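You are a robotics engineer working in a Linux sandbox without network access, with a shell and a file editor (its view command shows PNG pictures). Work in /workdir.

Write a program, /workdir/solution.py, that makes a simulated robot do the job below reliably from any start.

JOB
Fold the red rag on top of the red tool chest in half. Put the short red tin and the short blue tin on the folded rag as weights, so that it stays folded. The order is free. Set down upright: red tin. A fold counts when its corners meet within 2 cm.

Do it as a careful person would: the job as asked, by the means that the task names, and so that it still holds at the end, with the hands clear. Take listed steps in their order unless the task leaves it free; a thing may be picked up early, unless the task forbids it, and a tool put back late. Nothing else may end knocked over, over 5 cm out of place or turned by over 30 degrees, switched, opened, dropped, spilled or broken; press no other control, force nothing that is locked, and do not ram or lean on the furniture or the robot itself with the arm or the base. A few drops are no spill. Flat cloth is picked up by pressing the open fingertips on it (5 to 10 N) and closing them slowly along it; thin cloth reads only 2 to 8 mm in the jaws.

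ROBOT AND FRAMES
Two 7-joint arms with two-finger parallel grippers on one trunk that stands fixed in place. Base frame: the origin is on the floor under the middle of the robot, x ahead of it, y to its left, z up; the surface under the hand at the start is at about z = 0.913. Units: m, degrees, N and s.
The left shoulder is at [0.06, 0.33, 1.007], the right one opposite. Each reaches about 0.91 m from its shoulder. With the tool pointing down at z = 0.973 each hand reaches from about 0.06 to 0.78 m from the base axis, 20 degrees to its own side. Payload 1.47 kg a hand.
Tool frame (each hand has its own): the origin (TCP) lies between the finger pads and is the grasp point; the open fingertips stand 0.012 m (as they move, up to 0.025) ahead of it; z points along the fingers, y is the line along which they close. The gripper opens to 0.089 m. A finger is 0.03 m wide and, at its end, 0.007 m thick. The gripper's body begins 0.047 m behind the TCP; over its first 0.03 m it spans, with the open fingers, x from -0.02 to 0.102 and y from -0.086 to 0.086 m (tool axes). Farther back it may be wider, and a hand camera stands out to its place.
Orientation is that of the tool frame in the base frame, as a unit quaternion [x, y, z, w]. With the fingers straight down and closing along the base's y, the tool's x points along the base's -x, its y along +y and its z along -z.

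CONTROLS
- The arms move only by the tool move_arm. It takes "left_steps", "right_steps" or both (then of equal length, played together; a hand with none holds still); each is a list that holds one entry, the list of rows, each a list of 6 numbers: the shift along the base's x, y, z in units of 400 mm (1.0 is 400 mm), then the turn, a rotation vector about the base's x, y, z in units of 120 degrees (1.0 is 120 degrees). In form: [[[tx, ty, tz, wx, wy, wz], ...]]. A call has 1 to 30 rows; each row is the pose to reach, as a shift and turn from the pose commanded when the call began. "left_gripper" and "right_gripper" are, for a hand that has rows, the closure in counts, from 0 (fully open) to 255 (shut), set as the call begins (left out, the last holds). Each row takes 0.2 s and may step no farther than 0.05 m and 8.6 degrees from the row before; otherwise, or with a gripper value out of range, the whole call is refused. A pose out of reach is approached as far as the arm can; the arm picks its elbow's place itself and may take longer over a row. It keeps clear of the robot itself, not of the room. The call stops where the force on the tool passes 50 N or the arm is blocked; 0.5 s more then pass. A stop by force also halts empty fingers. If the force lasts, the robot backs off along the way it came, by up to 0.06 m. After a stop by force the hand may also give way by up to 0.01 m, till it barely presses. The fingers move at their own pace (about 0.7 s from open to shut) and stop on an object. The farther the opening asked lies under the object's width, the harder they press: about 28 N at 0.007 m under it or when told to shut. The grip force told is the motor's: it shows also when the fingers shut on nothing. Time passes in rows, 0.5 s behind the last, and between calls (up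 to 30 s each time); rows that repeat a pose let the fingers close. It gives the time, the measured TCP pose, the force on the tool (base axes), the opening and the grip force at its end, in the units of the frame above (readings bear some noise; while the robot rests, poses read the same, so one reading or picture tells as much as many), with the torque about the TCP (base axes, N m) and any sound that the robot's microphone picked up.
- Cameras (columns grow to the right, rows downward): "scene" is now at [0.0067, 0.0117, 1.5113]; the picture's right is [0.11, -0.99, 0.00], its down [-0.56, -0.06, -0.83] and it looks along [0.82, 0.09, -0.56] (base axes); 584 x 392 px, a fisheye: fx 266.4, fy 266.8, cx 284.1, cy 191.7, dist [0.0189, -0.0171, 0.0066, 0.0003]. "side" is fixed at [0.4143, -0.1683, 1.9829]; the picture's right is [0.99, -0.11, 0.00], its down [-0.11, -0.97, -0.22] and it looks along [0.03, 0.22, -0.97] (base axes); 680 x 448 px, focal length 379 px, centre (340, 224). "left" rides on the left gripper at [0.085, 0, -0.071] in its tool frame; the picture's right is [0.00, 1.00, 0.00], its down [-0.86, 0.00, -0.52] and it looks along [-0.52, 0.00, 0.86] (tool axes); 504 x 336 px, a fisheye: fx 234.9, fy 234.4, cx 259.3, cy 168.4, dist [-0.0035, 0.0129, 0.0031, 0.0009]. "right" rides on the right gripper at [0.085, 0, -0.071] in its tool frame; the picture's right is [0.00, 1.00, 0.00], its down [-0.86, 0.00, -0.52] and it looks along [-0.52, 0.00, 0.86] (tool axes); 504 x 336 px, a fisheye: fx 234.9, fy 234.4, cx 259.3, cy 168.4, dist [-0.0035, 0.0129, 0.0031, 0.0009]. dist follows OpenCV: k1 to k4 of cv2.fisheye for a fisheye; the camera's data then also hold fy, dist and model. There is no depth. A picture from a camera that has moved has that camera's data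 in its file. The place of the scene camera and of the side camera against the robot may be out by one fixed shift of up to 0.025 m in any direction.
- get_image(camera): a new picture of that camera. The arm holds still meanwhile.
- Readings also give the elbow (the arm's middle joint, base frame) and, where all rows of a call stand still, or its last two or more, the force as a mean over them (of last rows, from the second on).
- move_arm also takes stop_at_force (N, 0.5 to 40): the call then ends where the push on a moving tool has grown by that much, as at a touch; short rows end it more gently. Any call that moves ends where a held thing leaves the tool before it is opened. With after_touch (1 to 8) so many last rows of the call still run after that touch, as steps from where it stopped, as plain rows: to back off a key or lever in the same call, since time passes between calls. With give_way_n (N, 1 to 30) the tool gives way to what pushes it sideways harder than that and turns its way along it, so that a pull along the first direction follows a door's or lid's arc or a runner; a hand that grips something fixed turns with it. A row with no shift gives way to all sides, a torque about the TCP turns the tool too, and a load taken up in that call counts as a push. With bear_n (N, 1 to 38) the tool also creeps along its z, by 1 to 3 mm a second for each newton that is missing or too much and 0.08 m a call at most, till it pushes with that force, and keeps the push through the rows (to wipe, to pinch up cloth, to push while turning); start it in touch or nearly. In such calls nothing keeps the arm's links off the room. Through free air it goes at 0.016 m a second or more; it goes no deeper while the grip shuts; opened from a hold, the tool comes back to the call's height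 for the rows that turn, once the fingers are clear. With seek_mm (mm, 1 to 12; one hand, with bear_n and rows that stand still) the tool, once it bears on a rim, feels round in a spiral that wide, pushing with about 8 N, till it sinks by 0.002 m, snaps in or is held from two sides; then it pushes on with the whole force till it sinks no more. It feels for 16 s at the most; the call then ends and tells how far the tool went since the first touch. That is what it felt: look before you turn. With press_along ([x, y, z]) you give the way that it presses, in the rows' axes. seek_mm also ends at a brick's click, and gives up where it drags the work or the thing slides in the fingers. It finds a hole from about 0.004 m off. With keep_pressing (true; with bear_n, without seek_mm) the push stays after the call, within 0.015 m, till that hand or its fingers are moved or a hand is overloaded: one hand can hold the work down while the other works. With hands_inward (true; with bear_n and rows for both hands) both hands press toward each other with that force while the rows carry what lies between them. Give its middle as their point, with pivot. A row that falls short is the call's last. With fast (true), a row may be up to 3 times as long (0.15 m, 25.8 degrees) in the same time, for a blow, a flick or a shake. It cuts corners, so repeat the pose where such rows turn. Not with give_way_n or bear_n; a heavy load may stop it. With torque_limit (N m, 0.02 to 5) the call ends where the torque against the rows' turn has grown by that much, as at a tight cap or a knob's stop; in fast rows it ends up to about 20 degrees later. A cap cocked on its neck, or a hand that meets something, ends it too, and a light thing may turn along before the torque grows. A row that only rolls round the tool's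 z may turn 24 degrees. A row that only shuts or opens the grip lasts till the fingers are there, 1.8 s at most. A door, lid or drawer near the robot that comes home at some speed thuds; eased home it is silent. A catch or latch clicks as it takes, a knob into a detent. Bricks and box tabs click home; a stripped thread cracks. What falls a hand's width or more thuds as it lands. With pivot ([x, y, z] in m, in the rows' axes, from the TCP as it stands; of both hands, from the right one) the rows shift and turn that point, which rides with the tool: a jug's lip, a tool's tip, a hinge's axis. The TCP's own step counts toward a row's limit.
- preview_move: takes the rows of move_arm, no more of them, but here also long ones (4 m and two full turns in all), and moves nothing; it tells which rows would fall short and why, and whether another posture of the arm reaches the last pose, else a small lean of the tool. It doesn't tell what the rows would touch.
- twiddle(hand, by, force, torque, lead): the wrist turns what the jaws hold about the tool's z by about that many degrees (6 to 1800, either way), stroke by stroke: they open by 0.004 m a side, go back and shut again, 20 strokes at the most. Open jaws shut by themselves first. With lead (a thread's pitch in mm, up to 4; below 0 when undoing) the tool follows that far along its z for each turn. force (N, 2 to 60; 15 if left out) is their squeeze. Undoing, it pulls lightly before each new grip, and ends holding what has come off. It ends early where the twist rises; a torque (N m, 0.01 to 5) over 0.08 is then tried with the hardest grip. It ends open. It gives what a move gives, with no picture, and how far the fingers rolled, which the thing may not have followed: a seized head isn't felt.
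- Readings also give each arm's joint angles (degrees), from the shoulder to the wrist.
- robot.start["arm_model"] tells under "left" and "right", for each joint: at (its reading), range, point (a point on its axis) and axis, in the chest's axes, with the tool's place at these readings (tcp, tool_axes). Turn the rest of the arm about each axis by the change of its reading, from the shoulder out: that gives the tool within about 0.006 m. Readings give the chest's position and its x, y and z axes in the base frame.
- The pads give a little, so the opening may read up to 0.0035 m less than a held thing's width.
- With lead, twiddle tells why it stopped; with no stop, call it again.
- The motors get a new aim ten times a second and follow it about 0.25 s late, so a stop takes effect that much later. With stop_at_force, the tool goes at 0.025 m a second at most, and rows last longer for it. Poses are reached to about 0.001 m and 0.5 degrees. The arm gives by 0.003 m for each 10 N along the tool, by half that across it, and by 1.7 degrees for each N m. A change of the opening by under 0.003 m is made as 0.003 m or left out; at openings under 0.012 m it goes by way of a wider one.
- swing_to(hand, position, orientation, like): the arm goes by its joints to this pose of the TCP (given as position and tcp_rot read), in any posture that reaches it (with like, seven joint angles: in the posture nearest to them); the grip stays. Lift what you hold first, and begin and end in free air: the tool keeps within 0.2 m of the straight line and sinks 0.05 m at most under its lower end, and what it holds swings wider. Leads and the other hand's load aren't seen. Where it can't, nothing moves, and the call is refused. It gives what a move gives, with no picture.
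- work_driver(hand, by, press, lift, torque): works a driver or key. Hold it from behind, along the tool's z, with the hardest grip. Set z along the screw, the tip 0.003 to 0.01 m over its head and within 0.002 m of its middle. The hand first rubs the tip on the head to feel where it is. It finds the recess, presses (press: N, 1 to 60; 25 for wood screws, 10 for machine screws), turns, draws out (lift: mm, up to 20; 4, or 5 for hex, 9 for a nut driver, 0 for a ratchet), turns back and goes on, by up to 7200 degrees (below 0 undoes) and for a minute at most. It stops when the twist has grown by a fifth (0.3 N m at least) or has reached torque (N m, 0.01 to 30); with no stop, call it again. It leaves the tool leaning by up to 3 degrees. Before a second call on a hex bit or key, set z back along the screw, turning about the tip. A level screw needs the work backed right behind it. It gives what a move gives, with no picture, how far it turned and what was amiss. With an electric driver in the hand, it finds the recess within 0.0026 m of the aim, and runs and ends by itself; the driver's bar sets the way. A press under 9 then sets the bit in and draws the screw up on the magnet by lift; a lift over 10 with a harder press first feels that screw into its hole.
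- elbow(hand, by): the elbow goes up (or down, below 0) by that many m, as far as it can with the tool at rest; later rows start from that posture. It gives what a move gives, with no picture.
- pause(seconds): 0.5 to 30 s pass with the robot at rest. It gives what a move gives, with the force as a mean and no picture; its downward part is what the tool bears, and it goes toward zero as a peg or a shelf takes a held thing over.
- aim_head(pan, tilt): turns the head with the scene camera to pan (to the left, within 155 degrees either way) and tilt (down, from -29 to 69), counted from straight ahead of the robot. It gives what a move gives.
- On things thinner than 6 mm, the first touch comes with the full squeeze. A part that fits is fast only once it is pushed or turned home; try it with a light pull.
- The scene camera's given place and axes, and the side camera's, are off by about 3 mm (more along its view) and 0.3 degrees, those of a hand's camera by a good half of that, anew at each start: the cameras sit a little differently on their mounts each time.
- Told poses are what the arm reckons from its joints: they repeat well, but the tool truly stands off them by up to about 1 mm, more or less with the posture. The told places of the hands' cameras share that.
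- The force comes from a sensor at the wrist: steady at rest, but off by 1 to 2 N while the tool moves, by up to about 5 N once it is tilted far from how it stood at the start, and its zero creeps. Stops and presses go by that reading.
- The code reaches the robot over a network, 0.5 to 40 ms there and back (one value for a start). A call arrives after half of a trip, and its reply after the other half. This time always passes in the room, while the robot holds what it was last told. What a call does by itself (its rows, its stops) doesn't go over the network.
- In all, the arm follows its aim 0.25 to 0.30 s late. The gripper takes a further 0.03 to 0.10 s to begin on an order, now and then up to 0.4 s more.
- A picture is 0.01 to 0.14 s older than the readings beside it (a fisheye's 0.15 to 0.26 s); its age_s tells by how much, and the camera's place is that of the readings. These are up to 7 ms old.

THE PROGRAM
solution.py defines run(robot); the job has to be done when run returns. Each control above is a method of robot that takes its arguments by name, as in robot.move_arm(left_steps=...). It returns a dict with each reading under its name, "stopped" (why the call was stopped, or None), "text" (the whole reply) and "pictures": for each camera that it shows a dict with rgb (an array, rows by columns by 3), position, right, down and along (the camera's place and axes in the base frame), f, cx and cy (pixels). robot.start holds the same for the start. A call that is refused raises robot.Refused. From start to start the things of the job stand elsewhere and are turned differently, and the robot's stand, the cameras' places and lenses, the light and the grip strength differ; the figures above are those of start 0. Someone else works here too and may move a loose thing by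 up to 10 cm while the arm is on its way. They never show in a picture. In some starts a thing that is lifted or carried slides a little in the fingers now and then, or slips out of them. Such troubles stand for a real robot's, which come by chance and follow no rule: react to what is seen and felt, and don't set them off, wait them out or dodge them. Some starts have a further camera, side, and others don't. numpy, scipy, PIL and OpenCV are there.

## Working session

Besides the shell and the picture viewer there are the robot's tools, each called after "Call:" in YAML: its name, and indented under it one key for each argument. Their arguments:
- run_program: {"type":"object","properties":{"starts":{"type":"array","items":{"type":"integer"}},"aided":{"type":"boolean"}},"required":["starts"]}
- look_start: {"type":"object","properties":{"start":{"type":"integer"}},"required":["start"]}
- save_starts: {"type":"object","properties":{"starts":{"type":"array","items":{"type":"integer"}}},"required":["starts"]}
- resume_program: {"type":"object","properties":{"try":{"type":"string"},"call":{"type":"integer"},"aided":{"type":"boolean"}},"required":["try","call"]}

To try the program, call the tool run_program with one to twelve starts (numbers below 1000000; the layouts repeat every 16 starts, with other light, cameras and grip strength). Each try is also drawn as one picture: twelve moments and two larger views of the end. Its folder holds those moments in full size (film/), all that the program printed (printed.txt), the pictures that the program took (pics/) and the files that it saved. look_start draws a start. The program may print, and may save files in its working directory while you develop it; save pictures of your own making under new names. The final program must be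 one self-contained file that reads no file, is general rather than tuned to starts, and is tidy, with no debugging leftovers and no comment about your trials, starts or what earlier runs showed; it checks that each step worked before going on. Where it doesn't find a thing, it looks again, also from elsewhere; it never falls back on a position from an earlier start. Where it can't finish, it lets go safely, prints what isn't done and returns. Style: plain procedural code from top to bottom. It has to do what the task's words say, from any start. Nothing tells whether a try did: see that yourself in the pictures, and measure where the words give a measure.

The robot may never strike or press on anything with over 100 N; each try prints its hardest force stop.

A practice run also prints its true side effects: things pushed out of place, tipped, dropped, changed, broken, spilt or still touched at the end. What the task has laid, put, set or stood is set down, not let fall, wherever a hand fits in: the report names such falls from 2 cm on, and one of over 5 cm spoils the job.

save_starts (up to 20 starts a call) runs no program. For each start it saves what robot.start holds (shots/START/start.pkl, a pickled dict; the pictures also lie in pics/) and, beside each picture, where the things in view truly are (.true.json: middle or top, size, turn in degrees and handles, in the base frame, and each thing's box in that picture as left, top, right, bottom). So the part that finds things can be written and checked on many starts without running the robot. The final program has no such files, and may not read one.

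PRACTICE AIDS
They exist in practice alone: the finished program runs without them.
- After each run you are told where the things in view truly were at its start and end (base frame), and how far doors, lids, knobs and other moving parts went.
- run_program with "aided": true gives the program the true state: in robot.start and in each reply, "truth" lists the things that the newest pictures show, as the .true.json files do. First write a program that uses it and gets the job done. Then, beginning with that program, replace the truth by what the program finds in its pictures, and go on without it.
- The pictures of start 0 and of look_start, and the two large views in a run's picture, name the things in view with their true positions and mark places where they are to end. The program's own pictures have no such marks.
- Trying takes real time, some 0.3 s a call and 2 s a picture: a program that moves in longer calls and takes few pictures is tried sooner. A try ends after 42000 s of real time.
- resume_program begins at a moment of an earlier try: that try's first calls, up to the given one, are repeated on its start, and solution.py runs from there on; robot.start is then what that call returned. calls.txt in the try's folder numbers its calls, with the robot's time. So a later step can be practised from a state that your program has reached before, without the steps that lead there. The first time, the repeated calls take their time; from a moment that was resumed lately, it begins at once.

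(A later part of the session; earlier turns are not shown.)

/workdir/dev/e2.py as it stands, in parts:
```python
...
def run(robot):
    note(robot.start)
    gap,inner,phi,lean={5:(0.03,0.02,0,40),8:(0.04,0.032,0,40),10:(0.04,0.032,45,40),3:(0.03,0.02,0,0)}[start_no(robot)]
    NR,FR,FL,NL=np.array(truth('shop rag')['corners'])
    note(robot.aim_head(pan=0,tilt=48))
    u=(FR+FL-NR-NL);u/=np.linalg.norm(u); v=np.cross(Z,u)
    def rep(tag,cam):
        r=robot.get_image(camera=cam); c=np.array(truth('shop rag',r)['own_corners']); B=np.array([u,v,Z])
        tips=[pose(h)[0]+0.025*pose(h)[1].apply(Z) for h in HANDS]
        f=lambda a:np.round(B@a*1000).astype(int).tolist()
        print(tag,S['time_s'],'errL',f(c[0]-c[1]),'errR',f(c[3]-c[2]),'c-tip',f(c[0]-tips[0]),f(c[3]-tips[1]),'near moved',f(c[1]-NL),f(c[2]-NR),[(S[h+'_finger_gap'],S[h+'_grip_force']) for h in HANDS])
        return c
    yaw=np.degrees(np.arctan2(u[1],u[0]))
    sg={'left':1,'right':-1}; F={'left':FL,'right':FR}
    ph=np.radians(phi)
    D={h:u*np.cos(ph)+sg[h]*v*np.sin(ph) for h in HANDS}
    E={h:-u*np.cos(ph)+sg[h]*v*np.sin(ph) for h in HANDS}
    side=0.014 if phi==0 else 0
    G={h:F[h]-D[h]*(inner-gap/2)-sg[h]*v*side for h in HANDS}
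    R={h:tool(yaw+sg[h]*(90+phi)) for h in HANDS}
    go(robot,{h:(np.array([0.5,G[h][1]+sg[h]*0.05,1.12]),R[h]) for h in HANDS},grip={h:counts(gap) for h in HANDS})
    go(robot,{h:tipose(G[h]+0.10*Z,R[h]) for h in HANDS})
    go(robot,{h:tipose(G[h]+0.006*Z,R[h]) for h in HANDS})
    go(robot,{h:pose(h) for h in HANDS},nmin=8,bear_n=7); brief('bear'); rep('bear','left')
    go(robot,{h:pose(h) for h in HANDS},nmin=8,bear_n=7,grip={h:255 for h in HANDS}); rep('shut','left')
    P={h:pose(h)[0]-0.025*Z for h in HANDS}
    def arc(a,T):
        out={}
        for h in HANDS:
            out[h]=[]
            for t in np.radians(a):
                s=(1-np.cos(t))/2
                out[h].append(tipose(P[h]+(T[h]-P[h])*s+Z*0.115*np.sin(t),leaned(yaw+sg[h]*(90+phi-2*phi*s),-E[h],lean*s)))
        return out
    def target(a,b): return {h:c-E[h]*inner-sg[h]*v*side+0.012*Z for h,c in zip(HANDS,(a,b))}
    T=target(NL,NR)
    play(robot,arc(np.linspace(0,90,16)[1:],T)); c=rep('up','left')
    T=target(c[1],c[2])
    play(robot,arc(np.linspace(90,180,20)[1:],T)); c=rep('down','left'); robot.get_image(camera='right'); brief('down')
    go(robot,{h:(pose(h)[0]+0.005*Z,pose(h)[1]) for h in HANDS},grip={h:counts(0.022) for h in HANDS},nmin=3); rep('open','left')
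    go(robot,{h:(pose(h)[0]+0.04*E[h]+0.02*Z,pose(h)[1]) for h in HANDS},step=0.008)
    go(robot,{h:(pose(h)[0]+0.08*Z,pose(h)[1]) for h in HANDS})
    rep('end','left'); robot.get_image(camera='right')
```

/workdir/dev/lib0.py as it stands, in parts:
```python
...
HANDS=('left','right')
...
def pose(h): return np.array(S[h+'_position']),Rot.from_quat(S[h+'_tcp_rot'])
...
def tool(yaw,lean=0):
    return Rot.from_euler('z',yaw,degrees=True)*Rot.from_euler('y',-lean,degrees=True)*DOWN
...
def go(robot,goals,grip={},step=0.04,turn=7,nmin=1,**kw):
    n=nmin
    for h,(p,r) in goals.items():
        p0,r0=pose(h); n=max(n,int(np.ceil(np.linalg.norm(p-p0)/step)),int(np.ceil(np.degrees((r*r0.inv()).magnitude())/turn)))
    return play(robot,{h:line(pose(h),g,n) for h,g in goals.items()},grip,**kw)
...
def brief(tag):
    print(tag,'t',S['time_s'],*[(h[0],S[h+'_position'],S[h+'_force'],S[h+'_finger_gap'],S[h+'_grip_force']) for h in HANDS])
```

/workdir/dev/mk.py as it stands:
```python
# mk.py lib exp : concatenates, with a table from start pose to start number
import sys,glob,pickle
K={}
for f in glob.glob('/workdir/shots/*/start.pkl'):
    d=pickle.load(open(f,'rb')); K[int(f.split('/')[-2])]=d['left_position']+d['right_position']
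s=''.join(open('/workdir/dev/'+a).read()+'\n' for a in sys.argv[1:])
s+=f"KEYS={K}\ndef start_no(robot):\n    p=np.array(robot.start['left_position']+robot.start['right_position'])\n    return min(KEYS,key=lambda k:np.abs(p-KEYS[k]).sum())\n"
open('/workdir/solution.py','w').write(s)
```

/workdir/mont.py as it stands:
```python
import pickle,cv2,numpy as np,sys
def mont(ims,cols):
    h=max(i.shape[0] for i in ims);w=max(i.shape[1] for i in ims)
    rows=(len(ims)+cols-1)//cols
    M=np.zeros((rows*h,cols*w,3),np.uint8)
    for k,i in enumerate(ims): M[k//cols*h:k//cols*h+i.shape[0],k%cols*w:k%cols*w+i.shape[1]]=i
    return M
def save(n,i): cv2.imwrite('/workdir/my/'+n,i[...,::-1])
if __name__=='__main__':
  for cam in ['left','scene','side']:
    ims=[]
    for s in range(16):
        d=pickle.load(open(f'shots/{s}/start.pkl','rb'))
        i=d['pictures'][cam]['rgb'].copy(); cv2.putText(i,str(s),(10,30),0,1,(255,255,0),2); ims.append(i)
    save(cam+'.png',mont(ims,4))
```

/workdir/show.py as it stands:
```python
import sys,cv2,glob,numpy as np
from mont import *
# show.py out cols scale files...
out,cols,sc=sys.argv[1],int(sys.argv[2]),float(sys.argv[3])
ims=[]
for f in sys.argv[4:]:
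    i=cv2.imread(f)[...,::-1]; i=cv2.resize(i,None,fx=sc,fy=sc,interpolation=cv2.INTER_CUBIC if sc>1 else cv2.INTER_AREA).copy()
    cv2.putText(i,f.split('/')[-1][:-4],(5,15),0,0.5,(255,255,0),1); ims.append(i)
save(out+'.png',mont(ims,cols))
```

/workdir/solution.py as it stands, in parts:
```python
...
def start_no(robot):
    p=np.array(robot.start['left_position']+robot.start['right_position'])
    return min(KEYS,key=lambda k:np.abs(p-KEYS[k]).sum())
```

Call:
run_program:
  starts: [5,8,10,3]
  aided: true

```text
start 5: the program ran to its end; ended at 27 s after 19 calls; force stops 0; side effects: none; picture: runs/004_start5/film.png
truly, at the start (base frame, m): shop rag middle [0.519, -0.051, 0.914], its own corners [[0.615, 0.149, 0.914], [0.33, 0.048, 0.914], [0.426, -0.241, 0.914], [0.711, -0.14, 0.914]], 100% lying open; mechanic's chest top top [0.52, 0.1, 0.913], turned -90.0 degrees; paste tin middle [0.359, 0.359, 0.948], turned -14.0 degrees; tips tin middle [0.563, 0.229, 0.938], turned -129.0 degrees; wax tin middle [0.48, 0.44, 0.943], turned 180.0 degrees; mechanic chest wrenches drawer middle [0.446, 0.1, 0.836], slid to 0.0 (shut 0.0, open 0.344); tee hex key middle [0.71, -0.025, 1.398], turned -90.0 degrees; tee hex key middle [0.71, -0.19, 1.395], turned -90.0 degrees; tee hex key middle [0.71, 0.305, 1.404], turned -90.0 degrees; mechanic chest sockets drawer middle [0.446, 0.1, 0.761], slid to 0.0 (shut 0.0, open 0.344); tee hex key middle [0.71, 0.14, 1.401], turned -90.0 degrees
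truly, at the end (base frame, m): shop rag middle [0.452, -0.077, 0.916], its own corners [[0.324, 0.041, 0.922], [0.346, 0.052, 0.914], [0.441, -0.237, 0.914], [0.434, -0.238, 0.924]], 54% lying open; mechanic's chest top top [0.52, 0.1, 0.913], turned -90.0 degrees; paste tin middle [0.359, 0.359, 0.948], turned -14.0 degrees; tips tin middle [0.563, 0.229, 0.938], turned -129.0 degrees; mechanic chest wrenches drawer middle [0.446, 0.1, 0.836], slid to 0.0 (shut 0.0, open 0.344); mechanic chest sockets drawer middle [0.446, 0.1, 0.761], slid to 0.0 (shut 0.0, open 0.344); mechanic chest drills drawer middle [0.446, 0.1, 0.686], slid to 0.0 (shut 0.0, open 0.344); tip five drawer middle [0.629, -0.62, 1.085], slid to 0.0 (shut 0.0, open 0.144)
truly, parts that move: mechanic chest wrenches drawer slides from 0 (shut) to 344 (open) mm: 0 at the start, 0 to 0 on the way, 0 at the end; mechanic chest sockets drawer slides from 0 (shut) to 344 (open) mm: 0 at the start, 0 to 0 on the way, 0 at the end; mechanic chest drills drawer slides from 0 (shut) to 344 (open) mm: 0 at the start, 0 to 0 on the way, 0 at the end; mechanic chest files drawer slides from 0 (shut) to 344 (open) mm: 0 at the start, 0 to 0 on the way, 0 at the end; tip five drawer slides from 0 (shut) to 144 (open) mm: 0 at the start, 0 to 0 on the way, 0 at the end; mechanic chest clamps drawer slides from 0 (shut) to 344 (open) mm: 0 at the start, 0 to 0 on the way, 0 at the end
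bear t 11.7 ('l', [0.6154, 0.1344, 0.9394], [-1.3, 0.5, 7.4], 0.0304, 1.1) ('r', [0.7024, -0.1287, 0.9394], [-1.2, 0.3, 6.8], 0.0304, 1.4)
bear 11.7 errL [302, 0, 0] errR [304, 1, 0] c-tip [4, 14, 0] [6, -13, 0] near moved [0, 0, 0] [0, 0, 0] [(0.0304, 1.1), (0.0304, 1.4)]
shut 14.2 errL [282, 2, 0] errR [282, 3, 0] c-tip [0, 14, 0] [1, -13, 0] near moved [16, -3, 0] [17, -2, 0] [(0.0024, 21.1), (0.0024, 20.8)]
up 17.8 errL [141, 2, 117] errR [141, 3, 114] c-tip [0, 14, 1] [0, -13, -1] near moved [17, -2, 0] [16, -2, 0] [(0.0024, 20.8), (0.0024, 21.1)]
down 22.2 errL [19, 1, 13] errR [22, 1, 13] c-tip [0, 14, 1] [0, -12, 0] near moved [18, -2, 0] [15, -1, 0] [(0.0024, 21.1), (0.0024, 21.3)]
down t 22.2 ('l', [0.3553, 0.0401, 0.9455], [0.1, -0.4, 0.3], 0.0024, 21.1) ('r', [0.4413, -0.2227, 0.9459], [-0.1, 1.3, 0.3], 0.0024, 21.3)
open 24.1 errL [33, -3, 3] errR [16, 4, 26] c-tip [11, 10, -14] [-5, -10, 9] near moved [16, -3, 0] [15, -1, 0] [(0.0223, 0.0), (0.0223, 0.1)]
end 27.0 errL [-24, -3, 8] errR [-7, 1, 10] c-tip [-5, 11, -110] [12, -12, -107] near moved [16, -2, 0] [15, -1, 0] [(0.0223, 0.1), (0.0223, 0.1)]

start 8: the program ran to its end; ended at 26 s after 19 calls; force stops 0; side effects: none; picture: runs/004_start8/film.png
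truly, at the start (base frame, m): shop rag middle [0.519, -0.051, 0.914], its own corners [[0.615, 0.149, 0.914], [0.33, 0.048, 0.914], [0.426, -0.241, 0.914], [0.711, -0.14, 0.914]], 100% lying open; mechanic's chest top top [0.52, 0.1, 0.913], turned -90.0 degrees; paste tin middle [0.381, 0.284, 0.948], turned -68.0 degrees; tips tin middle [0.664, 0.244, 0.938], turned 163.0 degrees; tee hex key middle [0.71, -0.19, 1.395], turned -90.0 degrees; mechanic chest wrenches drawer middle [0.446, 0.1, 0.836], slid to 0.0 (shut 0.0, open 0.344); wax tin middle [0.581, 0.38, 0.943], turned 180.0 degrees; tee hex key middle [0.71, -0.025, 1.398], turned -90.0 degrees; tee hex key middle [0.71, 0.14, 1.401], turned -90.0 degrees; tee hex key middle [0.71, 0.305, 1.404], turned -90.0 degrees
truly, at the end (base frame, m): shop rag middle [0.456, -0.071, 0.917], its own corners [[0.408, 0.071, 0.919], [0.344, 0.053, 0.914], [0.442, -0.232, 0.914], [0.491, -0.208, 0.917]], 47% lying open; mechanic's chest top top [0.52, 0.1, 0.913], turned -90.0 degrees; paste tin middle [0.381, 0.284, 0.948], turned -68.0 degrees; tips tin middle [0.664, 0.244, 0.938], turned 163.0 degrees; mechanic chest wrenches drawer middle [0.446, 0.1, 0.836], slid to 0.0 (shut 0.0, open 0.344); mechanic chest sockets drawer middle [0.446, 0.1, 0.761], slid to 0.0 (shut 0.0, open 0.344); mechanic chest drills drawer middle [0.446, 0.1, 0.686], slid to 0.0 (shut 0.0, open 0.344); wax tin middle [0.581, 0.38, 0.943], turned 180.0 degrees; tip five drawer middle [0.629, -0.62, 1.085], slid to 0.0 (shut 0.0, open 0.144)
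truly, parts that move: mechanic chest wrenches drawer slides from 0 (shut) to 344 (open) mm: 0 at the start, 0 to 0 on the way, 0 at the end; mechanic chest sockets drawer slides from 0 (shut) to 344 (open) mm: 0 at the start, 0 to 0 on the way, 0 at the end; mechanic chest drills drawer slides from 0 (shut) to 344 (open) mm: 0 at the start, 0 to 0 on the way, 0 at the end; mechanic chest files drawer slides from 0 (shut) to 344 (open) mm: 0 at the start, 0 to 0 on the way, 0 at the end; tip five drawer slides from 0 (shut) to 144 (open) mm: 0 at the start, 0 to 0 on the way, 0 at the end; mechanic chest clamps drawer slides from 0 (shut) to 344 (open) mm: 0 at the start, 0 to 0 on the way, 0 at the end
bear t 11.0 ('l', [0.6092, 0.1306, 0.9379], [-0.4, -0.8, 7.1], 0.04, 0.9) ('r', [0.6972, -0.1317, 0.9386], [-1.0, -0.2, 7.7], 0.04, 1.4)
bear 11.0 errL [303, 0, 0] errR [302, 0, 0] c-tip [13, 15, 1] [10, -12, 0] near moved [0, 0, 0] [0, 0, 0] [(0.04, 0.9), (0.04, 1.4)]
shut 13.5 errL [275, -2, 0] errR [277, 0, 0] c-tip [2, 15, 0] [2, -12, -1] near moved [18, 1, 0] [17, 1, 0] [(0.0073, 28.6), (0.0073, 27.6)]
up 17.3 errL [140, 0, 118] errR [140, 1, 116] c-tip [2, 15, 1] [2, -11, 0] near moved [22, 1, 0] [24, 1, 0] [(0.0073, 28.2), (0.0067, 27.9)]
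down 21.7 errL [36, 3, 13] errR [29, 3, 15] c-tip [1, 15, 2] [-3, -11, 3] near moved [20, -2, 0] [24, 1, 0] [(0.0067, 27.7), (0.0025, 28.5)]
down t 21.7 ('l', [0.371, 0.0485, 0.9447], [0.3, -0.9, 0.3], 0.0067, 27.7) ('r', [0.458, -0.2139, 0.9454], [-0.1, 0.5, 0.2], 0.0025, 28.5)
open 22.8 errL [49, 2, 22] errR [44, 4, 18] c-tip [8, 14, 5] [7, -8, 1] near moved [14, -1, 0] [18, 3, 0] [(0.0216, 0.1), (0.0224, 0.1)]
end 25.9 errL [66, -4, 5] errR [54, 6, 3] c-tip [66, 8, -112] [57, -5, -115] near moved [15, 0, 0] [18, 3, 0] [(0.0216, 0.0), (0.0224, 0.1)]

start 10: the program ran to its end; ended at 28 s after 19 calls; force stops 0; side effects: none; picture: runs/004_start10/film.png
truly, at the start (base frame, m): shop rag middle [0.519, -0.001, 0.914], its own corners [[0.615, 0.199, 0.914], [0.33, 0.098, 0.914], [0.426, -0.191, 0.914], [0.711, -0.089, 0.914]], 100% lying open; mechanic's chest top top [0.52, 0.15, 0.913], turned -90.0 degrees; paste tin middle [0.345, 0.391, 0.948], turned 58.0 degrees; tips tin middle [0.671, 0.272, 0.938], turned 41.0 degrees; wax tin middle [0.48, 0.397, 0.943], turned 180.0 degrees; mechanic chest wrenches drawer middle [0.446, 0.15, 0.836], slid to 0.0 (shut 0.0, open 0.344); mechanic chest sockets drawer middle [0.446, 0.15, 0.761], slid to 0.0 (shut 0.0, open 0.344); tee hex key middle [0.71, 0.19, 1.401], turned -90.0 degrees; tee hex key middle [0.71, 0.355, 1.404], turned -90.0 degrees
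truly, at the end (base frame, m): shop rag middle [0.463, -0.028, 0.916], its own corners [[0.352, 0.091, 0.914], [0.358, 0.105, 0.914], [0.433, -0.189, 0.914], [0.44, -0.168, 0.923]], 51% lying open; mechanic's chest top top [0.52, 0.15, 0.913], turned -90.0 degrees; paste tin middle [0.345, 0.391, 0.948], turned 58.0 degrees; tips tin middle [0.671, 0.272, 0.938], turned 41.0 degrees; mechanic chest wrenches drawer middle [0.446, 0.15, 0.836], slid to 0.0 (shut 0.0, open 0.344); mechanic chest sockets drawer middle [0.446, 0.15, 0.761], slid to 0.0 (shut 0.0, open 0.344); wax tin middle [0.48, 0.397, 0.943], turned 180.0 degrees; mechanic chest drills drawer middle [0.446, 0.15, 0.686], slid to 0.0 (shut 0.0, open 0.344); tip five drawer middle [0.629, -0.57, 1.085], slid to 0.0 (shut 0.0, open 0.144); tip twelve drawer middle [0.629, -0.57, 1.157], slid to 0.0 (shut 0.0, open 0.144)
truly, parts that move: mechanic chest wrenches drawer slides from 0 (shut) to 344 (open) mm: 0 at the start, 0 to 0 on the way, 0 at the end; mechanic chest sockets drawer slides from 0 (shut) to 344 (open) mm: 0 at the start, 0 to 0 on the way, 0 at the end; mechanic chest drills drawer slides from 0 (shut) to 344 (open) mm: 0 at the start, 0 to 0 on the way, 0 at the end; mechanic chest files drawer slides from 0 (shut) to 344 (open) mm: 0 at the start, 0 to 0 on the way, 0 at the end; tip five drawer slides from 0 (shut) to 144 (open) mm: 0 at the start, 0 to 0 on the way, 0 at the end; mechanic chest clamps drawer slides from 0 (shut) to 344 (open) mm: 0 at the start, 0 to 0 on the way, 0 at the end; tip twelve drawer slides from 0 (shut) to 144 (open) mm: 0 at the start, 0 to 0 on the way, 0 at the end
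bear t 12.4 ('l', [0.6101, 0.1878, 0.9382], [0.0, -0.7, 7.2], 0.0409, 1.2) ('r', [0.7003, -0.0834, 0.9385], [-1.1, -0.3, 7.2], 0.0409, 1.0)
bear 12.4 errL [303, -1, 0] errR [303, -1, 0] c-tip [10, 8, 1] [9, -9, 0] near moved [1, 0, 0] [0, 1, 0] [(0.0409, 1.2), (0.0409, 1.0)]
shut 15.0 errL [274, -14, 3] errR [278, 18, 0] c-tip [1, -2, 3] [0, 1, 0] near moved [21, -2, 0] [17, -2, 0] [(0.0021, 27.8), (0.0021, 27.8)]
up 18.5 errL [129, -13, 120] errR [151, 14, 114] c-tip [-1, -3, 4] [0, 2, 0] near moved [29, -3, 0] [7, 0, 0] [(0.0015, 28.4), (0.0021, 27.8)]
down 22.9 errL [18, -23, 15] errR [21, 24, 13] c-tip [-4, -1, 3] [-1, 1, 0] near moved [29, -3, 0] [7, 0, 0] [(0.0015, 27.4), (0.0021, 28.3)]
down t 22.9 ('l', [0.3719, 0.098, 0.945], [-0.3, 0.6, 2.4], 0.0015, 27.4) ('r', [0.4397, -0.1738, 0.9458], [0.4, 0.4, 0.1], 0.0021, 28.3)
open 24.8 errL [16, -31, 29] errR [20, 23, 15] c-tip [-6, -9, 13] [-3, 0, -2] near moved [29, -3, 0] [7, 0, 0] [(0.0217, 0.1), (0.022, 0.0)]
end 27.5 errL [-10, -11, 0] errR [14, 17, 9] c-tip [-4, -17, -117] [20, 23, -108] near moved [29, -3, 0] [7, 0, 0] [(0.0217, 0.0), (0.022, 0.0)]

start 3: the program ran to its end; ended at 26 s after 19 calls; force stops 0; side effects: none; picture: runs/004_start3/film.png
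truly, at the start (base frame, m): shop rag middle [0.519, -0.101, 0.914], its own corners [[0.615, 0.099, 0.914], [0.33, -0.002, 0.914], [0.426, -0.291, 0.914], [0.711, -0.19, 0.914]], 100% lying open; mechanic's chest top top [0.52, 0.05, 0.913], turned -90.0 degrees; paste tin middle [0.677, 0.201, 0.948], turned 113.0 degrees; tips tin middle [0.69, 0.131, 0.938], turned 175.0 degrees; mechanic chest wrenches drawer middle [0.446, 0.05, 0.836], slid to 0.0 (shut 0.0, open 0.344); wax tin middle [0.613, 0.33, 0.943], turned 180.0 degrees; tee hex key middle [0.71, -0.075, 1.398], turned -90.0 degrees; tee hex key middle [0.71, -0.24, 1.395], turned -90.0 degrees; tee hex key middle [0.71, 0.09, 1.401], turned -90.0 degrees; tee hex key middle [0.71, 0.255, 1.404], turned -90.0 degrees
truly, at the end (base frame, m): shop rag middle [0.451, -0.125, 0.916], its own corners [[0.327, -0.003, 0.923], [0.349, 0.006, 0.914], [0.438, -0.285, 0.914], [0.428, -0.287, 0.924]], 54% lying open; mechanic's chest top top [0.52, 0.05, 0.913], turned -90.0 degrees; paste tin middle [0.677, 0.201, 0.948], turned 113.0 degrees; tips tin middle [0.69, 0.131, 0.938], turned 175.0 degrees; mechanic chest wrenches drawer middle [0.446, 0.05, 0.836], slid to 0.0 (shut 0.0, open 0.344); mechanic chest sockets drawer middle [0.446, 0.05, 0.761], slid to 0.0 (shut 0.0, open 0.344); mechanic chest drills drawer middle [0.446, 0.05, 0.686], slid to 0.0 (shut 0.0, open 0.344); tip five drawer middle [0.629, -0.67, 1.085], slid to 0.0 (shut 0.0, open 0.144)
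truly, parts that move: mechanic chest wrenches drawer slides from 0 (shut) to 344 (open) mm: 0 at the start, 0 to 0 on the way, 0 at the end; mechanic chest sockets drawer slides from 0 (shut) to 344 (open) mm: 0 at the start, 0 to 0 on the way, 0 at the end; mechanic chest drills drawer slides from 0 (shut) to 344 (open) mm: 0 at the start, 0 to 0 on the way, 0 at the end; mechanic chest files drawer slides from 0 (shut) to 344 (open) mm: 0 at the start, 0 to 0 on the way, 0 at the end; mechanic chest clamps drawer slides from 0 (shut) to 344 (open) mm: 0 at the start, 0 to 0 on the way, 0 at the end; tip five drawer slides from 0 (shut) to 144 (open) mm: 0 at the start, 0 to 0 on the way, 0 at the end
bear t 11.8 ('l', [0.6162, 0.0841, 0.9396], [-0.9, 0.7, 6.8], 0.03, 0.3) ('r', [0.702, -0.1782, 0.9391], [-0.6, -0.3, 7.0], 0.03, 0.9)
bear 11.8 errL [303, -1, 0] errR [302, 0, 0] c-tip [4, 13, -1] [4, -14, 0] near moved [0, 0, 0] [0, 0, 0] [(0.03, 0.3), (0.03, 0.9)]
shut 14.3 errL [281, -3, -1] errR [282, -1, 0] c-tip [0, 14, -2] [0, -14, 0] near moved [17, 1, 0] [16, 2, 0] [(0.002, 20.3), (0.0024, 20.1)]
up 17.9 errL [139, -1, 114] errR [145, -1, 115] c-tip [1, 13, -2] [0, -14, 0] near moved [21, 1, 0] [13, 2, 0] [(0.002, 19.7), (0.0024, 19.8)]
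down 22.2 errL [21, -1, 10] errR [21, -1, 12] c-tip [0, 12, -2] [0, -14, 0] near moved [21, 1, 0] [14, 3, 0] [(0.002, 20.4), (0.0024, 19.6)]
down t 22.2 ('l', [0.3727, 0.0003, 0.9507], [0.2, -1.2, -0.1], 0.002, 20.4) ('r', [0.4533, -0.2648, 0.9511], [-0.4, 0.5, 0.0], 0.0024, 19.6)
open 23.4 errL [27, -3, 3] errR [18, 1, 20] c-tip [6, 11, -15] [-2, -13, 3] near moved [21, 1, 0] [13, 2, 0] [(0.022, 0.1), (0.0224, 0.0)]
end 26.1 errL [-24, -1, 9] errR [-10, 1, 10] c-tip [-4, 13, -108] [9, -13, -107] near moved [21, 1, 0] [13, 2, 0] [(0.022, 0.0), (0.0224, 0.0)]
```

```bash
cd /workdir; P=runs/004_start5/pics; ls $P | grep png | tr '\n' ' '; python3 show.py b 3 1 $(ls $P/*.png | grep -v 000_) runs/004_start5/film/11*
```

```text
000_left.png 000_right.png 000_scene.png 000_side.png 007_left.png 010_left.png 012_left.png 015_left.png 016_right.png 018_left.png 021_left.png 022_right.png 
```

View /workdir/my/b.png

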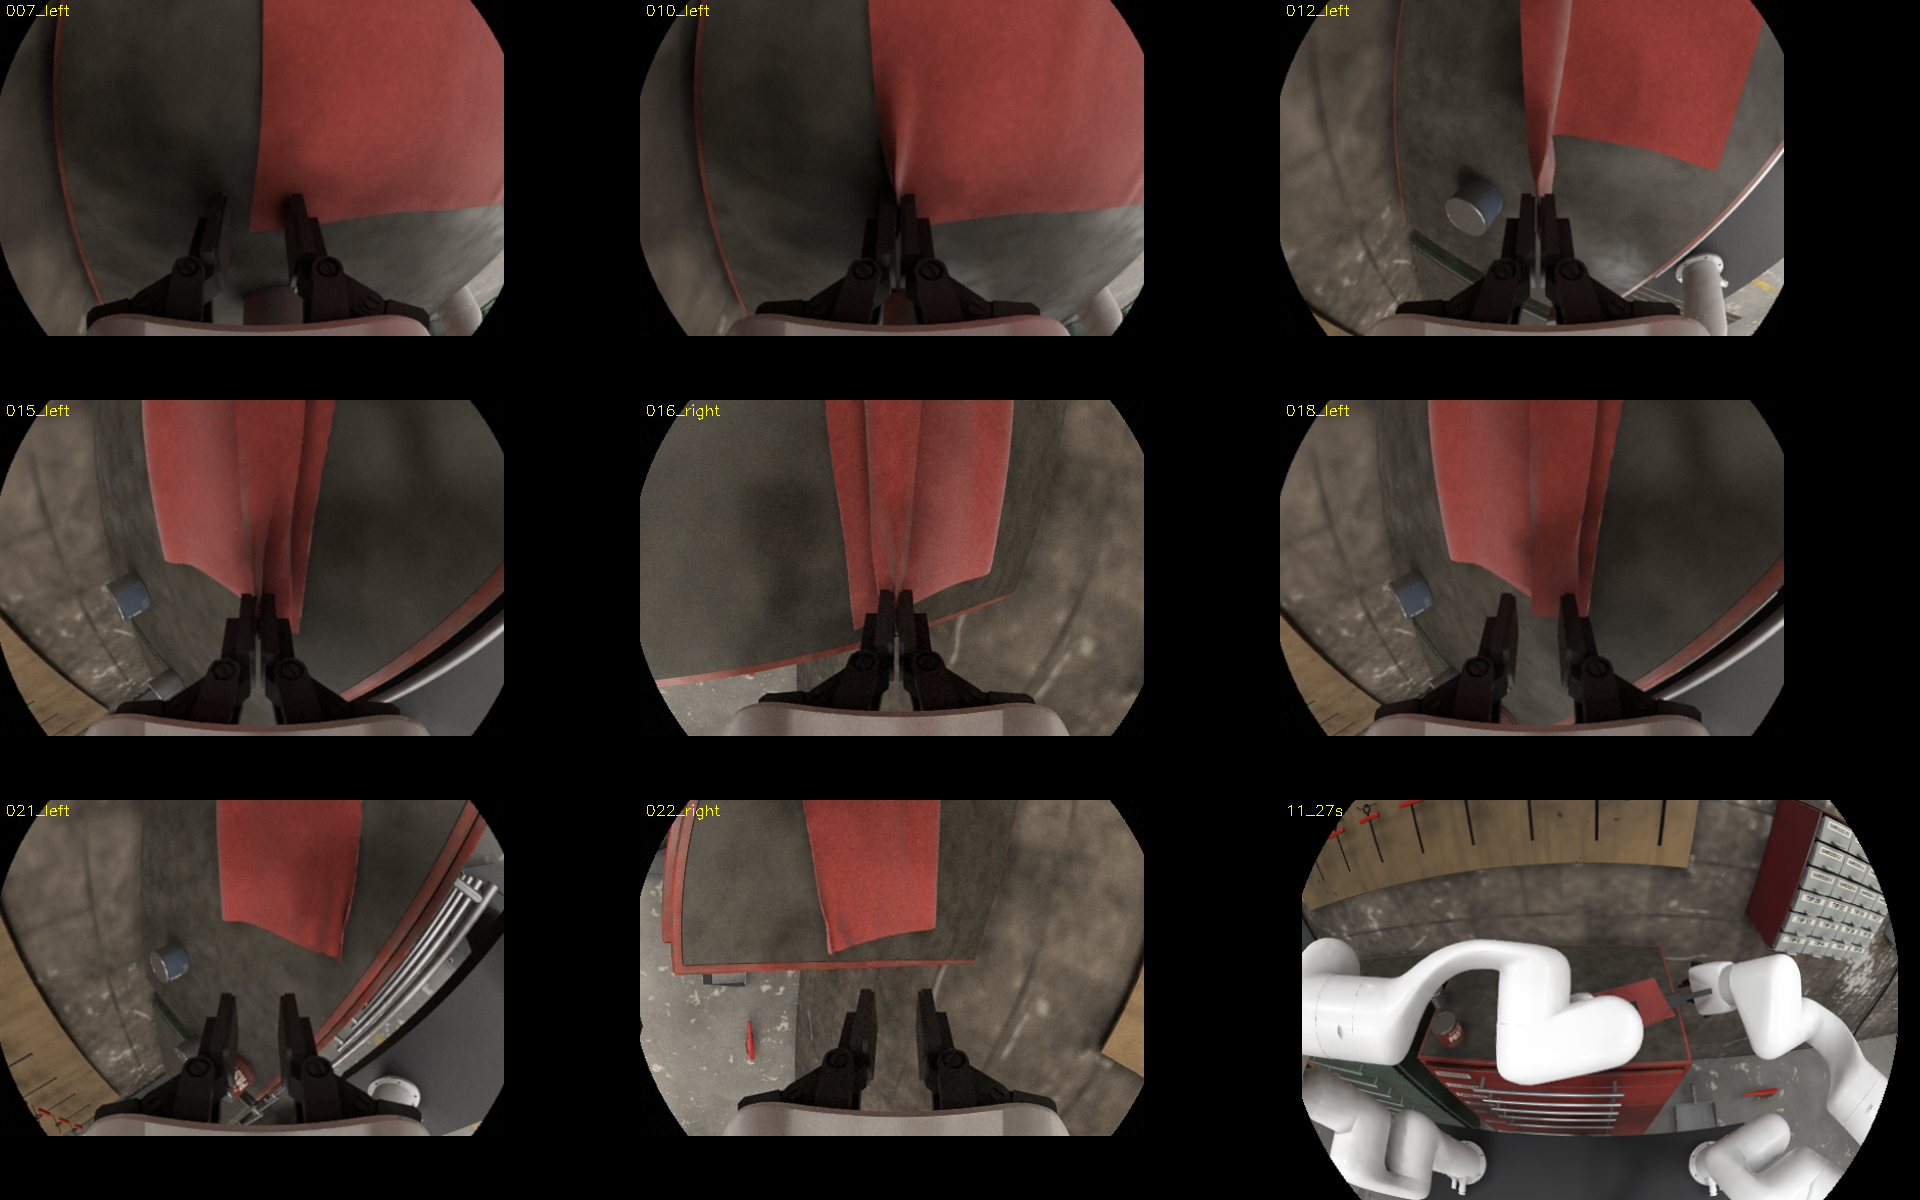

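Call:
save_starts:
  starts: [21,37,53,69,85,20,36,52]

```text
shots/21: start.pkl, pics/000_scene.true.json, pics/000_right.true.json, pics/000_left.true.json, pics/000_side.true.json
shots/37: start.pkl, pics/000_scene.true.json, pics/000_right.true.json, pics/000_left.true.json, pics/000_side.true.json
shots/53: start.pkl, pics/000_scene.true.json, pics/000_right.true.json, pics/000_left.true.json, pics/000_side.true.json
shots/69: start.pkl, pics/000_scene.true.json, pics/000_right.true.json, pics/000_left.true.json, pics/000_side.true.json
shots/85: start.pkl, pics/000_scene.true.json, pics/000_right.true.json, pics/000_left.true.json, pics/000_side.true.json
shots/20: start.pkl, pics/000_scene.true.json, pics/000_right.true.json, pics/000_left.true.json, pics/000_side.true.json
shots/36: start.pkl, pics/000_scene.true.json, pics/000_right.true.json, pics/000_left.true.json, pics/000_side.true.json
shots/52: start.pkl, pics/000_scene.true.json, pics/000_right.true.json, pics/000_left.true.json, pics/000_side.true.json
```

```bash
cd /workdir; python3 - <<'E'
s=open('dev/e2.py').read()
s=s.replace("gap,inner,phi,lean={5:(0.03,0.02,0,40),8:(0.04,0.032,0,40),10:(0.04,0.032,45,40),3:(0.03,0.02,0,0)}[start_no(robot)]",
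"gap,inner,phi,lean,short={5:(0.02,0.008,0,20,0),21:(0.03,0.014,0,20,0),37:(0.03,0.02,0,50,0.015),53:(0.06,0.045,0,20,0.03)}[start_no(robot)]")
s=s.replace("c-E[h]*inner","c-E[h]*short").replace("(90+phi","(270+phi").replace("Z*0.115*","Z*0.11*").replace("+0.012*Z for","+0.008*Z for")
s=s.replace("    go(robot,{h:(np.array([0.5,","    go(robot,{h:(pose(h)[0],tool(sg[h]*150)) for h in HANDS})\n    go(robot,{h:(np.array([0.5,")
s=s.replace("brief('bear'); rep('bear','left')","").replace("; brief('down')","")
open('dev/e3.py','w').write(s)
E
sleep 20; ls shots; python3 dev/mk.py lib0.py e3.py
```

```text
0
1
10
11
12
13
14
15
16
17
18
19
2
20
21
3
36
37
4
5
52
53
6
69
7
8
85
9
```

Call:
run_program:
  starts: [5,21,37,53]
  aided: true

```text
start 5: the program ran to its end; ended at 32 s after 19 calls; force stops 0; side effects: none; picture: runs/006_start5/film.png
truly, at the start (base frame, m): shop rag middle [0.519, -0.051, 0.914], its own corners [[0.615, 0.149, 0.914], [0.33, 0.048, 0.914], [0.426, -0.241, 0.914], [0.711, -0.14, 0.914]], 100% lying open; mechanic's chest top top [0.52, 0.1, 0.913], turned -90.0 degrees; paste tin middle [0.359, 0.359, 0.948], turned -14.0 degrees; tips tin middle [0.563, 0.229, 0.938], turned -129.0 degrees; wax tin middle [0.48, 0.44, 0.943], turned 180.0 degrees; mechanic chest wrenches drawer middle [0.446, 0.1, 0.836], slid to 0.0 (shut 0.0, open 0.344); tee hex key middle [0.71, -0.025, 1.398], turned -90.0 degrees; tee hex key middle [0.71, -0.19, 1.395], turned -90.0 degrees; tee hex key middle [0.71, 0.305, 1.404], turned -90.0 degrees; mechanic chest sockets drawer middle [0.446, 0.1, 0.761], slid to 0.0 (shut 0.0, open 0.344); tee hex key middle [0.71, 0.14, 1.401], turned -90.0 degrees
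truly, at the end (base frame, m): shop rag middle [0.53, -0.049, 0.914], its own corners [[0.624, 0.152, 0.914], [0.34, 0.048, 0.914], [0.439, -0.239, 0.914], [0.723, -0.135, 0.914]], 100% lying open; mechanic's chest top top [0.52, 0.1, 0.913], turned -90.0 degrees; paste tin middle [0.359, 0.359, 0.948], turned -14.0 degrees; tips tin middle [0.563, 0.229, 0.938], turned -129.0 degrees; mechanic chest wrenches drawer middle [0.446, 0.1, 0.836], slid to 0.0 (shut 0.0, open 0.344); mechanic chest sockets drawer middle [0.446, 0.1, 0.761], slid to 0.0 (shut 0.0, open 0.344); mechanic chest drills drawer middle [0.446, 0.1, 0.686], slid to 0.0 (shut 0.0, open 0.344); tip five drawer middle [0.629, -0.62, 1.085], slid to 0.0 (shut 0.0, open 0.144)
truly, parts that move: mechanic chest wrenches drawer slides from 0 (shut) to 344 (open) mm: 0 at the start, 0 to 0 on the way, 0 at the end; mechanic chest sockets drawer slides from 0 (shut) to 344 (open) mm: 0 at the start, 0 to 0 on the way, 0 at the end; mechanic chest drills drawer slides from 0 (shut) to 344 (open) mm: 0 at the start, 0 to 0 on the way, 0 at the end; mechanic chest files drawer slides from 0 (shut) to 344 (open) mm: 0 at the start, 0 to 0 on the way, 0 at the end; tip five drawer slides from 0 (shut) to 144 (open) mm: 0 at the start, 0 to 0 on the way, 0 at the end; mechanic chest clamps drawer slides from 0 (shut) to 344 (open) mm: 0 at the start, 0 to 0 on the way, 0 at the end
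shut 19.1 errL [299, 1, -1] errR [299, 2, -1] c-tip [5, 14, -1] [7, -13, -1] near moved [11, -3, 0] [13, -2, 0] [(0.0, 16.7), (0.0, 16.2)]
up 22.7 errL [302, 3, 0] errR [302, 3, 0] c-tip [160, 12, -108] [164, -14, -108] near moved [9, -3, 0] [13, -2, 0] [(0.0, 17.1), (0.0, 16.3)]
down 27.1 errL [302, 3, 0] errR [302, 3, 0] c-tip [302, 17, -8] [302, -10, -8] near moved [9, -3, 0] [13, -2, 0] [(0.0, 17.0), (0.0, 16.6)]
open 29.0 errL [302, 3, 0] errR [302, 3, 0] c-tip [303, 18, -13] [302, -10, -13] near moved [9, -3, 0] [13, -2, 0] [(0.0221, 0.1), (0.0221, 0.0)]
end 31.9 errL [302, 3, 0] errR [302, 3, 0] c-tip [343, 18, -113] [343, -11, -113] near moved [9, -3, 0] [13, -2, 0] [(0.0221, 0.1), (0.0221, 0.1)]

start 21: the program ran to its end; ended at 32 s after 19 calls; force stops 0; side effects: none; picture: runs/006_start21/film.png
truly, at the start (base frame, m): shop rag middle [0.519, -0.051, 0.914], its own corners [[0.615, 0.149, 0.914], [0.33, 0.048, 0.914], [0.426, -0.241, 0.914], [0.711, -0.14, 0.914]], 100% lying open; mechanic's chest top top [0.52, 0.1, 0.913], turned -90.0 degrees; paste tin middle [0.359, 0.359, 0.948], turned -14.0 degrees; tips tin middle [0.563, 0.229, 0.938], turned -129.0 degrees; wax tin middle [0.48, 0.44, 0.943], turned 180.0 degrees; mechanic chest wrenches drawer middle [0.446, 0.1, 0.836], slid to 0.0 (shut 0.0, open 0.344); tee hex key middle [0.71, -0.19, 1.395], turned -90.0 degrees; tee hex key middle [0.71, -0.025, 1.398], turned -90.0 degrees
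truly, at the end (base frame, m): shop rag middle [0.532, -0.048, 0.914], its own corners [[0.626, 0.153, 0.914], [0.342, 0.049, 0.914], [0.441, -0.238, 0.914], [0.724, -0.134, 0.914]], 100% lying open; mechanic's chest top top [0.52, 0.1, 0.913], turned -90.0 degrees; paste tin middle [0.359, 0.359, 0.948], turned -14.0 degrees; tips tin middle [0.563, 0.229, 0.938], turned -129.0 degrees; mechanic chest wrenches drawer middle [0.446, 0.1, 0.836], slid to 0.0 (shut 0.0, open 0.344); mechanic chest sockets drawer middle [0.446, 0.1, 0.761], slid to 0.0 (shut 0.0, open 0.344); mechanic chest drills drawer middle [0.446, 0.1, 0.686], slid to 0.0 (shut 0.0, open 0.344); tip five drawer middle [0.629, -0.62, 1.085], slid to 0.0 (shut 0.0, open 0.144)
truly, parts that move: mechanic chest wrenches drawer slides from 0 (shut) to 344 (open) mm: 0 at the start, 0 to 0 on the way, 0 at the end; mechanic chest sockets drawer slides from 0 (shut) to 344 (open) mm: 0 at the start, 0 to 0 on the way, 0 at the end; mechanic chest drills drawer slides from 0 (shut) to 344 (open) mm: 0 at the start, 0 to 0 on the way, 0 at the end; mechanic chest files drawer slides from 0 (shut) to 344 (open) mm: 0 at the start, 0 to 0 on the way, 0 at the end; tip five drawer slides from 0 (shut) to 144 (open) mm: 0 at the start, 0 to 0 on the way, 0 at the end; mechanic chest clamps drawer slides from 0 (shut) to 344 (open) mm: 0 at the start, 0 to 0 on the way, 0 at the end
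shut 19.2 errL [298, 3, -1] errR [298, 3, 0] c-tip [7, 15, -1] [9, -13, 0] near moved [13, -2, 0] [15, -2, 0] [(0.0, 21.6), (0.0, 21.6)]
up 22.8 errL [302, 3, 0] errR [301, 3, 0] c-tip [163, 13, -107] [165, -13, -107] near moved [12, -3, 0] [15, -2, 0] [(0.0, 22.1), (0.0, 21.5)]
down 27.1 errL [302, 3, 0] errR [301, 3, 0] c-tip [302, 18, -9] [302, -10, -9] near moved [12, -3, 0] [15, -2, 0] [(0.0, 22.1), (0.0, 21.3)]
open 29.0 errL [302, 3, 0] errR [301, 3, 0] c-tip [302, 18, -14] [301, -10, -12] near moved [12, -3, 0] [15, -2, 0] [(0.0221, 0.1), (0.0221, 0.1)]
end 31.9 errL [302, 3, 0] errR [301, 3, 0] c-tip [342, 18, -114] [342, -10, -112] near moved [12, -3, 0] [15, -2, 0] [(0.0221, 0.1), (0.0221, 0.1)]

start 37: the program ran to its end; ended at 32 s after 19 calls; force stops 0; side effects: none; picture: runs/006_start37/film.png
truly, at the start (base frame, m): shop rag middle [0.519, -0.051, 0.914], its own corners [[0.615, 0.149, 0.914], [0.33, 0.048, 0.914], [0.426, -0.241, 0.914], [0.711, -0.14, 0.914]], 100% lying open; mechanic's chest top top [0.52, 0.1, 0.913], turned -90.0 degrees; paste tin middle [0.359, 0.359, 0.948], turned -14.0 degrees; tips tin middle [0.563, 0.229, 0.938], turned -129.0 degrees; wax tin middle [0.48, 0.44, 0.943], turned 180.0 degrees; mechanic chest wrenches drawer middle [0.446, 0.1, 0.836], slid to 0.0 (shut 0.0, open 0.344); mechanic chest sockets drawer middle [0.446, 0.1, 0.761], slid to 0.0 (shut 0.0, open 0.344); tee hex key middle [0.71, -0.025, 1.398], turned -90.0 degrees
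truly, at the end (base frame, m): shop rag middle [0.451, -0.077, 0.916], its own corners [[0.328, 0.044, 0.923], [0.344, 0.049, 0.914], [0.438, -0.238, 0.914], [0.436, -0.237, 0.924]], 52% lying open; mechanic's chest top top [0.52, 0.1, 0.913], turned -90.0 degrees; paste tin middle [0.359, 0.359, 0.948], turned -14.0 degrees; tips tin middle [0.563, 0.229, 0.938], turned -129.0 degrees; mechanic chest wrenches drawer middle [0.446, 0.1, 0.836], slid to 0.0 (shut 0.0, open 0.344); mechanic chest sockets drawer middle [0.446, 0.1, 0.761], slid to 0.0 (shut 0.0, open 0.344); mechanic chest drills drawer middle [0.446, 0.1, 0.686], slid to 0.0 (shut 0.0, open 0.344); tip five drawer middle [0.629, -0.62, 1.085], slid to 0.0 (shut 0.0, open 0.144)
truly, parts that move: mechanic chest wrenches drawer slides from 0 (shut) to 344 (open) mm: 0 at the start, 0 to 0 on the way, 0 at the end; mechanic chest sockets drawer slides from 0 (shut) to 344 (open) mm: 0 at the start, 0 to 0 on the way, 0 at the end; mechanic chest drills drawer slides from 0 (shut) to 344 (open) mm: 0 at the start, 0 to 0 on the way, 0 at the end; mechanic chest files drawer slides from 0 (shut) to 344 (open) mm: 0 at the start, 0 to 0 on the way, 0 at the end; tip five drawer slides from 0 (shut) to 144 (open) mm: 0 at the start, 0 to 0 on the way, 0 at the end; mechanic chest clamps drawer slides from 0 (shut) to 344 (open) mm: 0 at the start, 0 to 0 on the way, 0 at the end
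shut 18.4 errL [282, 1, 0] errR [281, 2, 0] c-tip [0, 14, 0] [0, -13, 0] near moved [16, -3, 0] [17, -2, 0] [(0.0023, 27.9), (0.0023, 28.1)]
up 22.1 errL [140, 3, 109] errR [140, 2, 108] c-tip [1, 14, 1] [0, -13, 0] near moved [16, -3, 0] [16, -2, 0] [(0.0023, 28.3), (0.0023, 28.1)]
down 26.6 errL [15, 6, 9] errR [10, 2, 8] c-tip [1, 14, 1] [0, -13, 1] near moved [17, -9, 0] [21, -2, 0] [(0.0023, 27.9), (0.0023, 27.9)]
open 27.8 errL [24, 4, 16] errR [12, 4, 22] c-tip [7, 12, 3] [-4, -9, 8] near moved [14, -9, 0] [15, -1, -1] [(0.022, 0.1), (0.022, 0.0)]
end 31.8 errL [-17, 1, 9] errR [-2, 2, 10] c-tip [5, 14, -105] [20, -11, -103] near moved [14, -4, 0] [12, -1, 0] [(0.0224, 0.1), (0.0224, 0.0)]

start 53: the program ran to its end; ended at 36 s after 19 calls; force stops 0; side effects: none; picture: runs/006_start53/film.png
truly, at the start (base frame, m): shop rag middle [0.519, -0.051, 0.914], its own corners [[0.615, 0.149, 0.914], [0.33, 0.048, 0.914], [0.426, -0.241, 0.914], [0.711, -0.139, 0.914]], 100% lying open; mechanic's chest top top [0.52, 0.1, 0.913], turned -90.0 degrees; paste tin middle [0.359, 0.359, 0.948], turned -14.0 degrees; tips tin middle [0.563, 0.229, 0.938], turned -129.0 degrees; mechanic chest wrenches drawer middle [0.446, 0.1, 0.836], slid to 0.0 (shut 0.0, open 0.344); wax tin middle [0.48, 0.44, 0.943], turned -180.0 degrees; mechanic chest sockets drawer middle [0.446, 0.1, 0.761], slid to 0.0 (shut 0.0, open 0.344); tee hex key middle [0.71, -0.025, 1.398], turned -90.0 degrees
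truly, at the end (base frame, m): shop rag middle [0.463, -0.077, 0.916], its own corners [[0.337, 0.046, 0.929], [0.362, 0.055, 0.914], [0.452, -0.235, 0.914], [0.444, -0.233, 0.932]], 54% lying open; mechanic's chest top top [0.52, 0.1, 0.913], turned -90.0 degrees; paste tin middle [0.359, 0.359, 0.948], turned -14.0 degrees; tips tin middle [0.563, 0.229, 0.938], turned -129.0 degrees; mechanic chest wrenches drawer middle [0.446, 0.1, 0.836], slid to 0.0 (shut 0.0, open 0.344); mechanic chest sockets drawer middle [0.446, 0.1, 0.761], slid to 0.0 (shut 0.0, open 0.344); mechanic chest drills drawer middle [0.446, 0.1, 0.686], slid to 0.0 (shut 0.0, open 0.344); wax tin middle [0.48, 0.44, 0.943], turned -180.0 degrees
truly, parts that move: mechanic chest wrenches drawer slides from 0 (shut) to 344 (open) mm: 0 at the start, 0 to 0 on the way, 0 at the end; mechanic chest sockets drawer slides from 0 (shut) to 344 (open) mm: 0 at the start, 0 to 0 on the way, 0 at the end; mechanic chest drills drawer slides from 0 (shut) to 344 (open) mm: 0 at the start, 0 to 0 on the way, 0 at the end; mechanic chest files drawer slides from 0 (shut) to 344 (open) mm: 0 at the start, 0 to 0 on the way, 0 at the end; mechanic chest clamps drawer slides from 0 (shut) to 344 (open) mm: 0 at the start, 0 to 0 on the way, 0 at the end; tip five drawer slides from 0 (shut) to 144 (open) mm: 0 at the start, 0 to 0 on the way, 0 at the end
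shut 23.6 errL [258, -2, 1] errR [257, 5, 1] c-tip [2, 13, 0] [1, -10, 1] near moved [33, -1, 0] [33, 0, 0] [(0.0044, 4.4), (0.0027, 5.1)]
up 27.3 errL [126, 1, 110] errR [129, 6, 108] c-tip [1, 12, 1] [0, -10, 0] near moved [33, -2, 0] [30, -2, 0] [(0.0024, 23.0), (0.0027, 4.1)]
down 31.7 errL [31, 2, 9] errR [34, 5, 9] c-tip [0, 12, 1] [0, -11, 1] near moved [32, -5, 0] [27, -3, 0] [(0.0024, 22.7), (0.0027, 5.1)]
open 32.9 errL [40, 0, 11] errR [40, 4, 16] c-tip [9, 11, -3] [5, -11, 3] near moved [32, -5, 0] [27, -3, 0] [(0.0218, 0.1), (0.0221, 0.0)]
end 35.8 errL [-27, 0, 15] errR [-7, 5, 18] c-tip [-18, 11, -98] [0, -10, -95] near moved [32, -4, 0] [27, -3, 0] [(0.0218, 0.1), (0.0221, 0.1)]
```

```bash
cd /workdir; cat > crop.py <<'E'
import sys,cv2,glob,numpy as np
from mont import *
# crop.py out cols scale x0,y0,x1,y1 files...
out,cols,sc=sys.argv[1],int(sys.argv[2]),float(sys.argv[3]); x0,y0,x1,y1=map(int,sys.argv[4].split(','))
ims=[]
for f in sys.argv[5:]:
    i=cv2.imread(f)[y0:y1,x0:x1,::-1]; i=cv2.resize(i,None,fx=sc,fy=sc,interpolation=cv2.INTER_CUBIC); i=(255*(i/255)**0.7).astype(np.uint8).copy()
    cv2.putText(i,f.split('/')[-1][:-4],(5,15),0,0.5,(255,255,0),1); ims.append(i)
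save(out+'.png',mont(ims,cols))
E
python3 crop.py b 5 1.5 150,90,370,270 $(ls runs/006_start37/pics/*left.png runs/006_start53/pics/*left.png | grep -v 000_)
```

```text
(no output)
```

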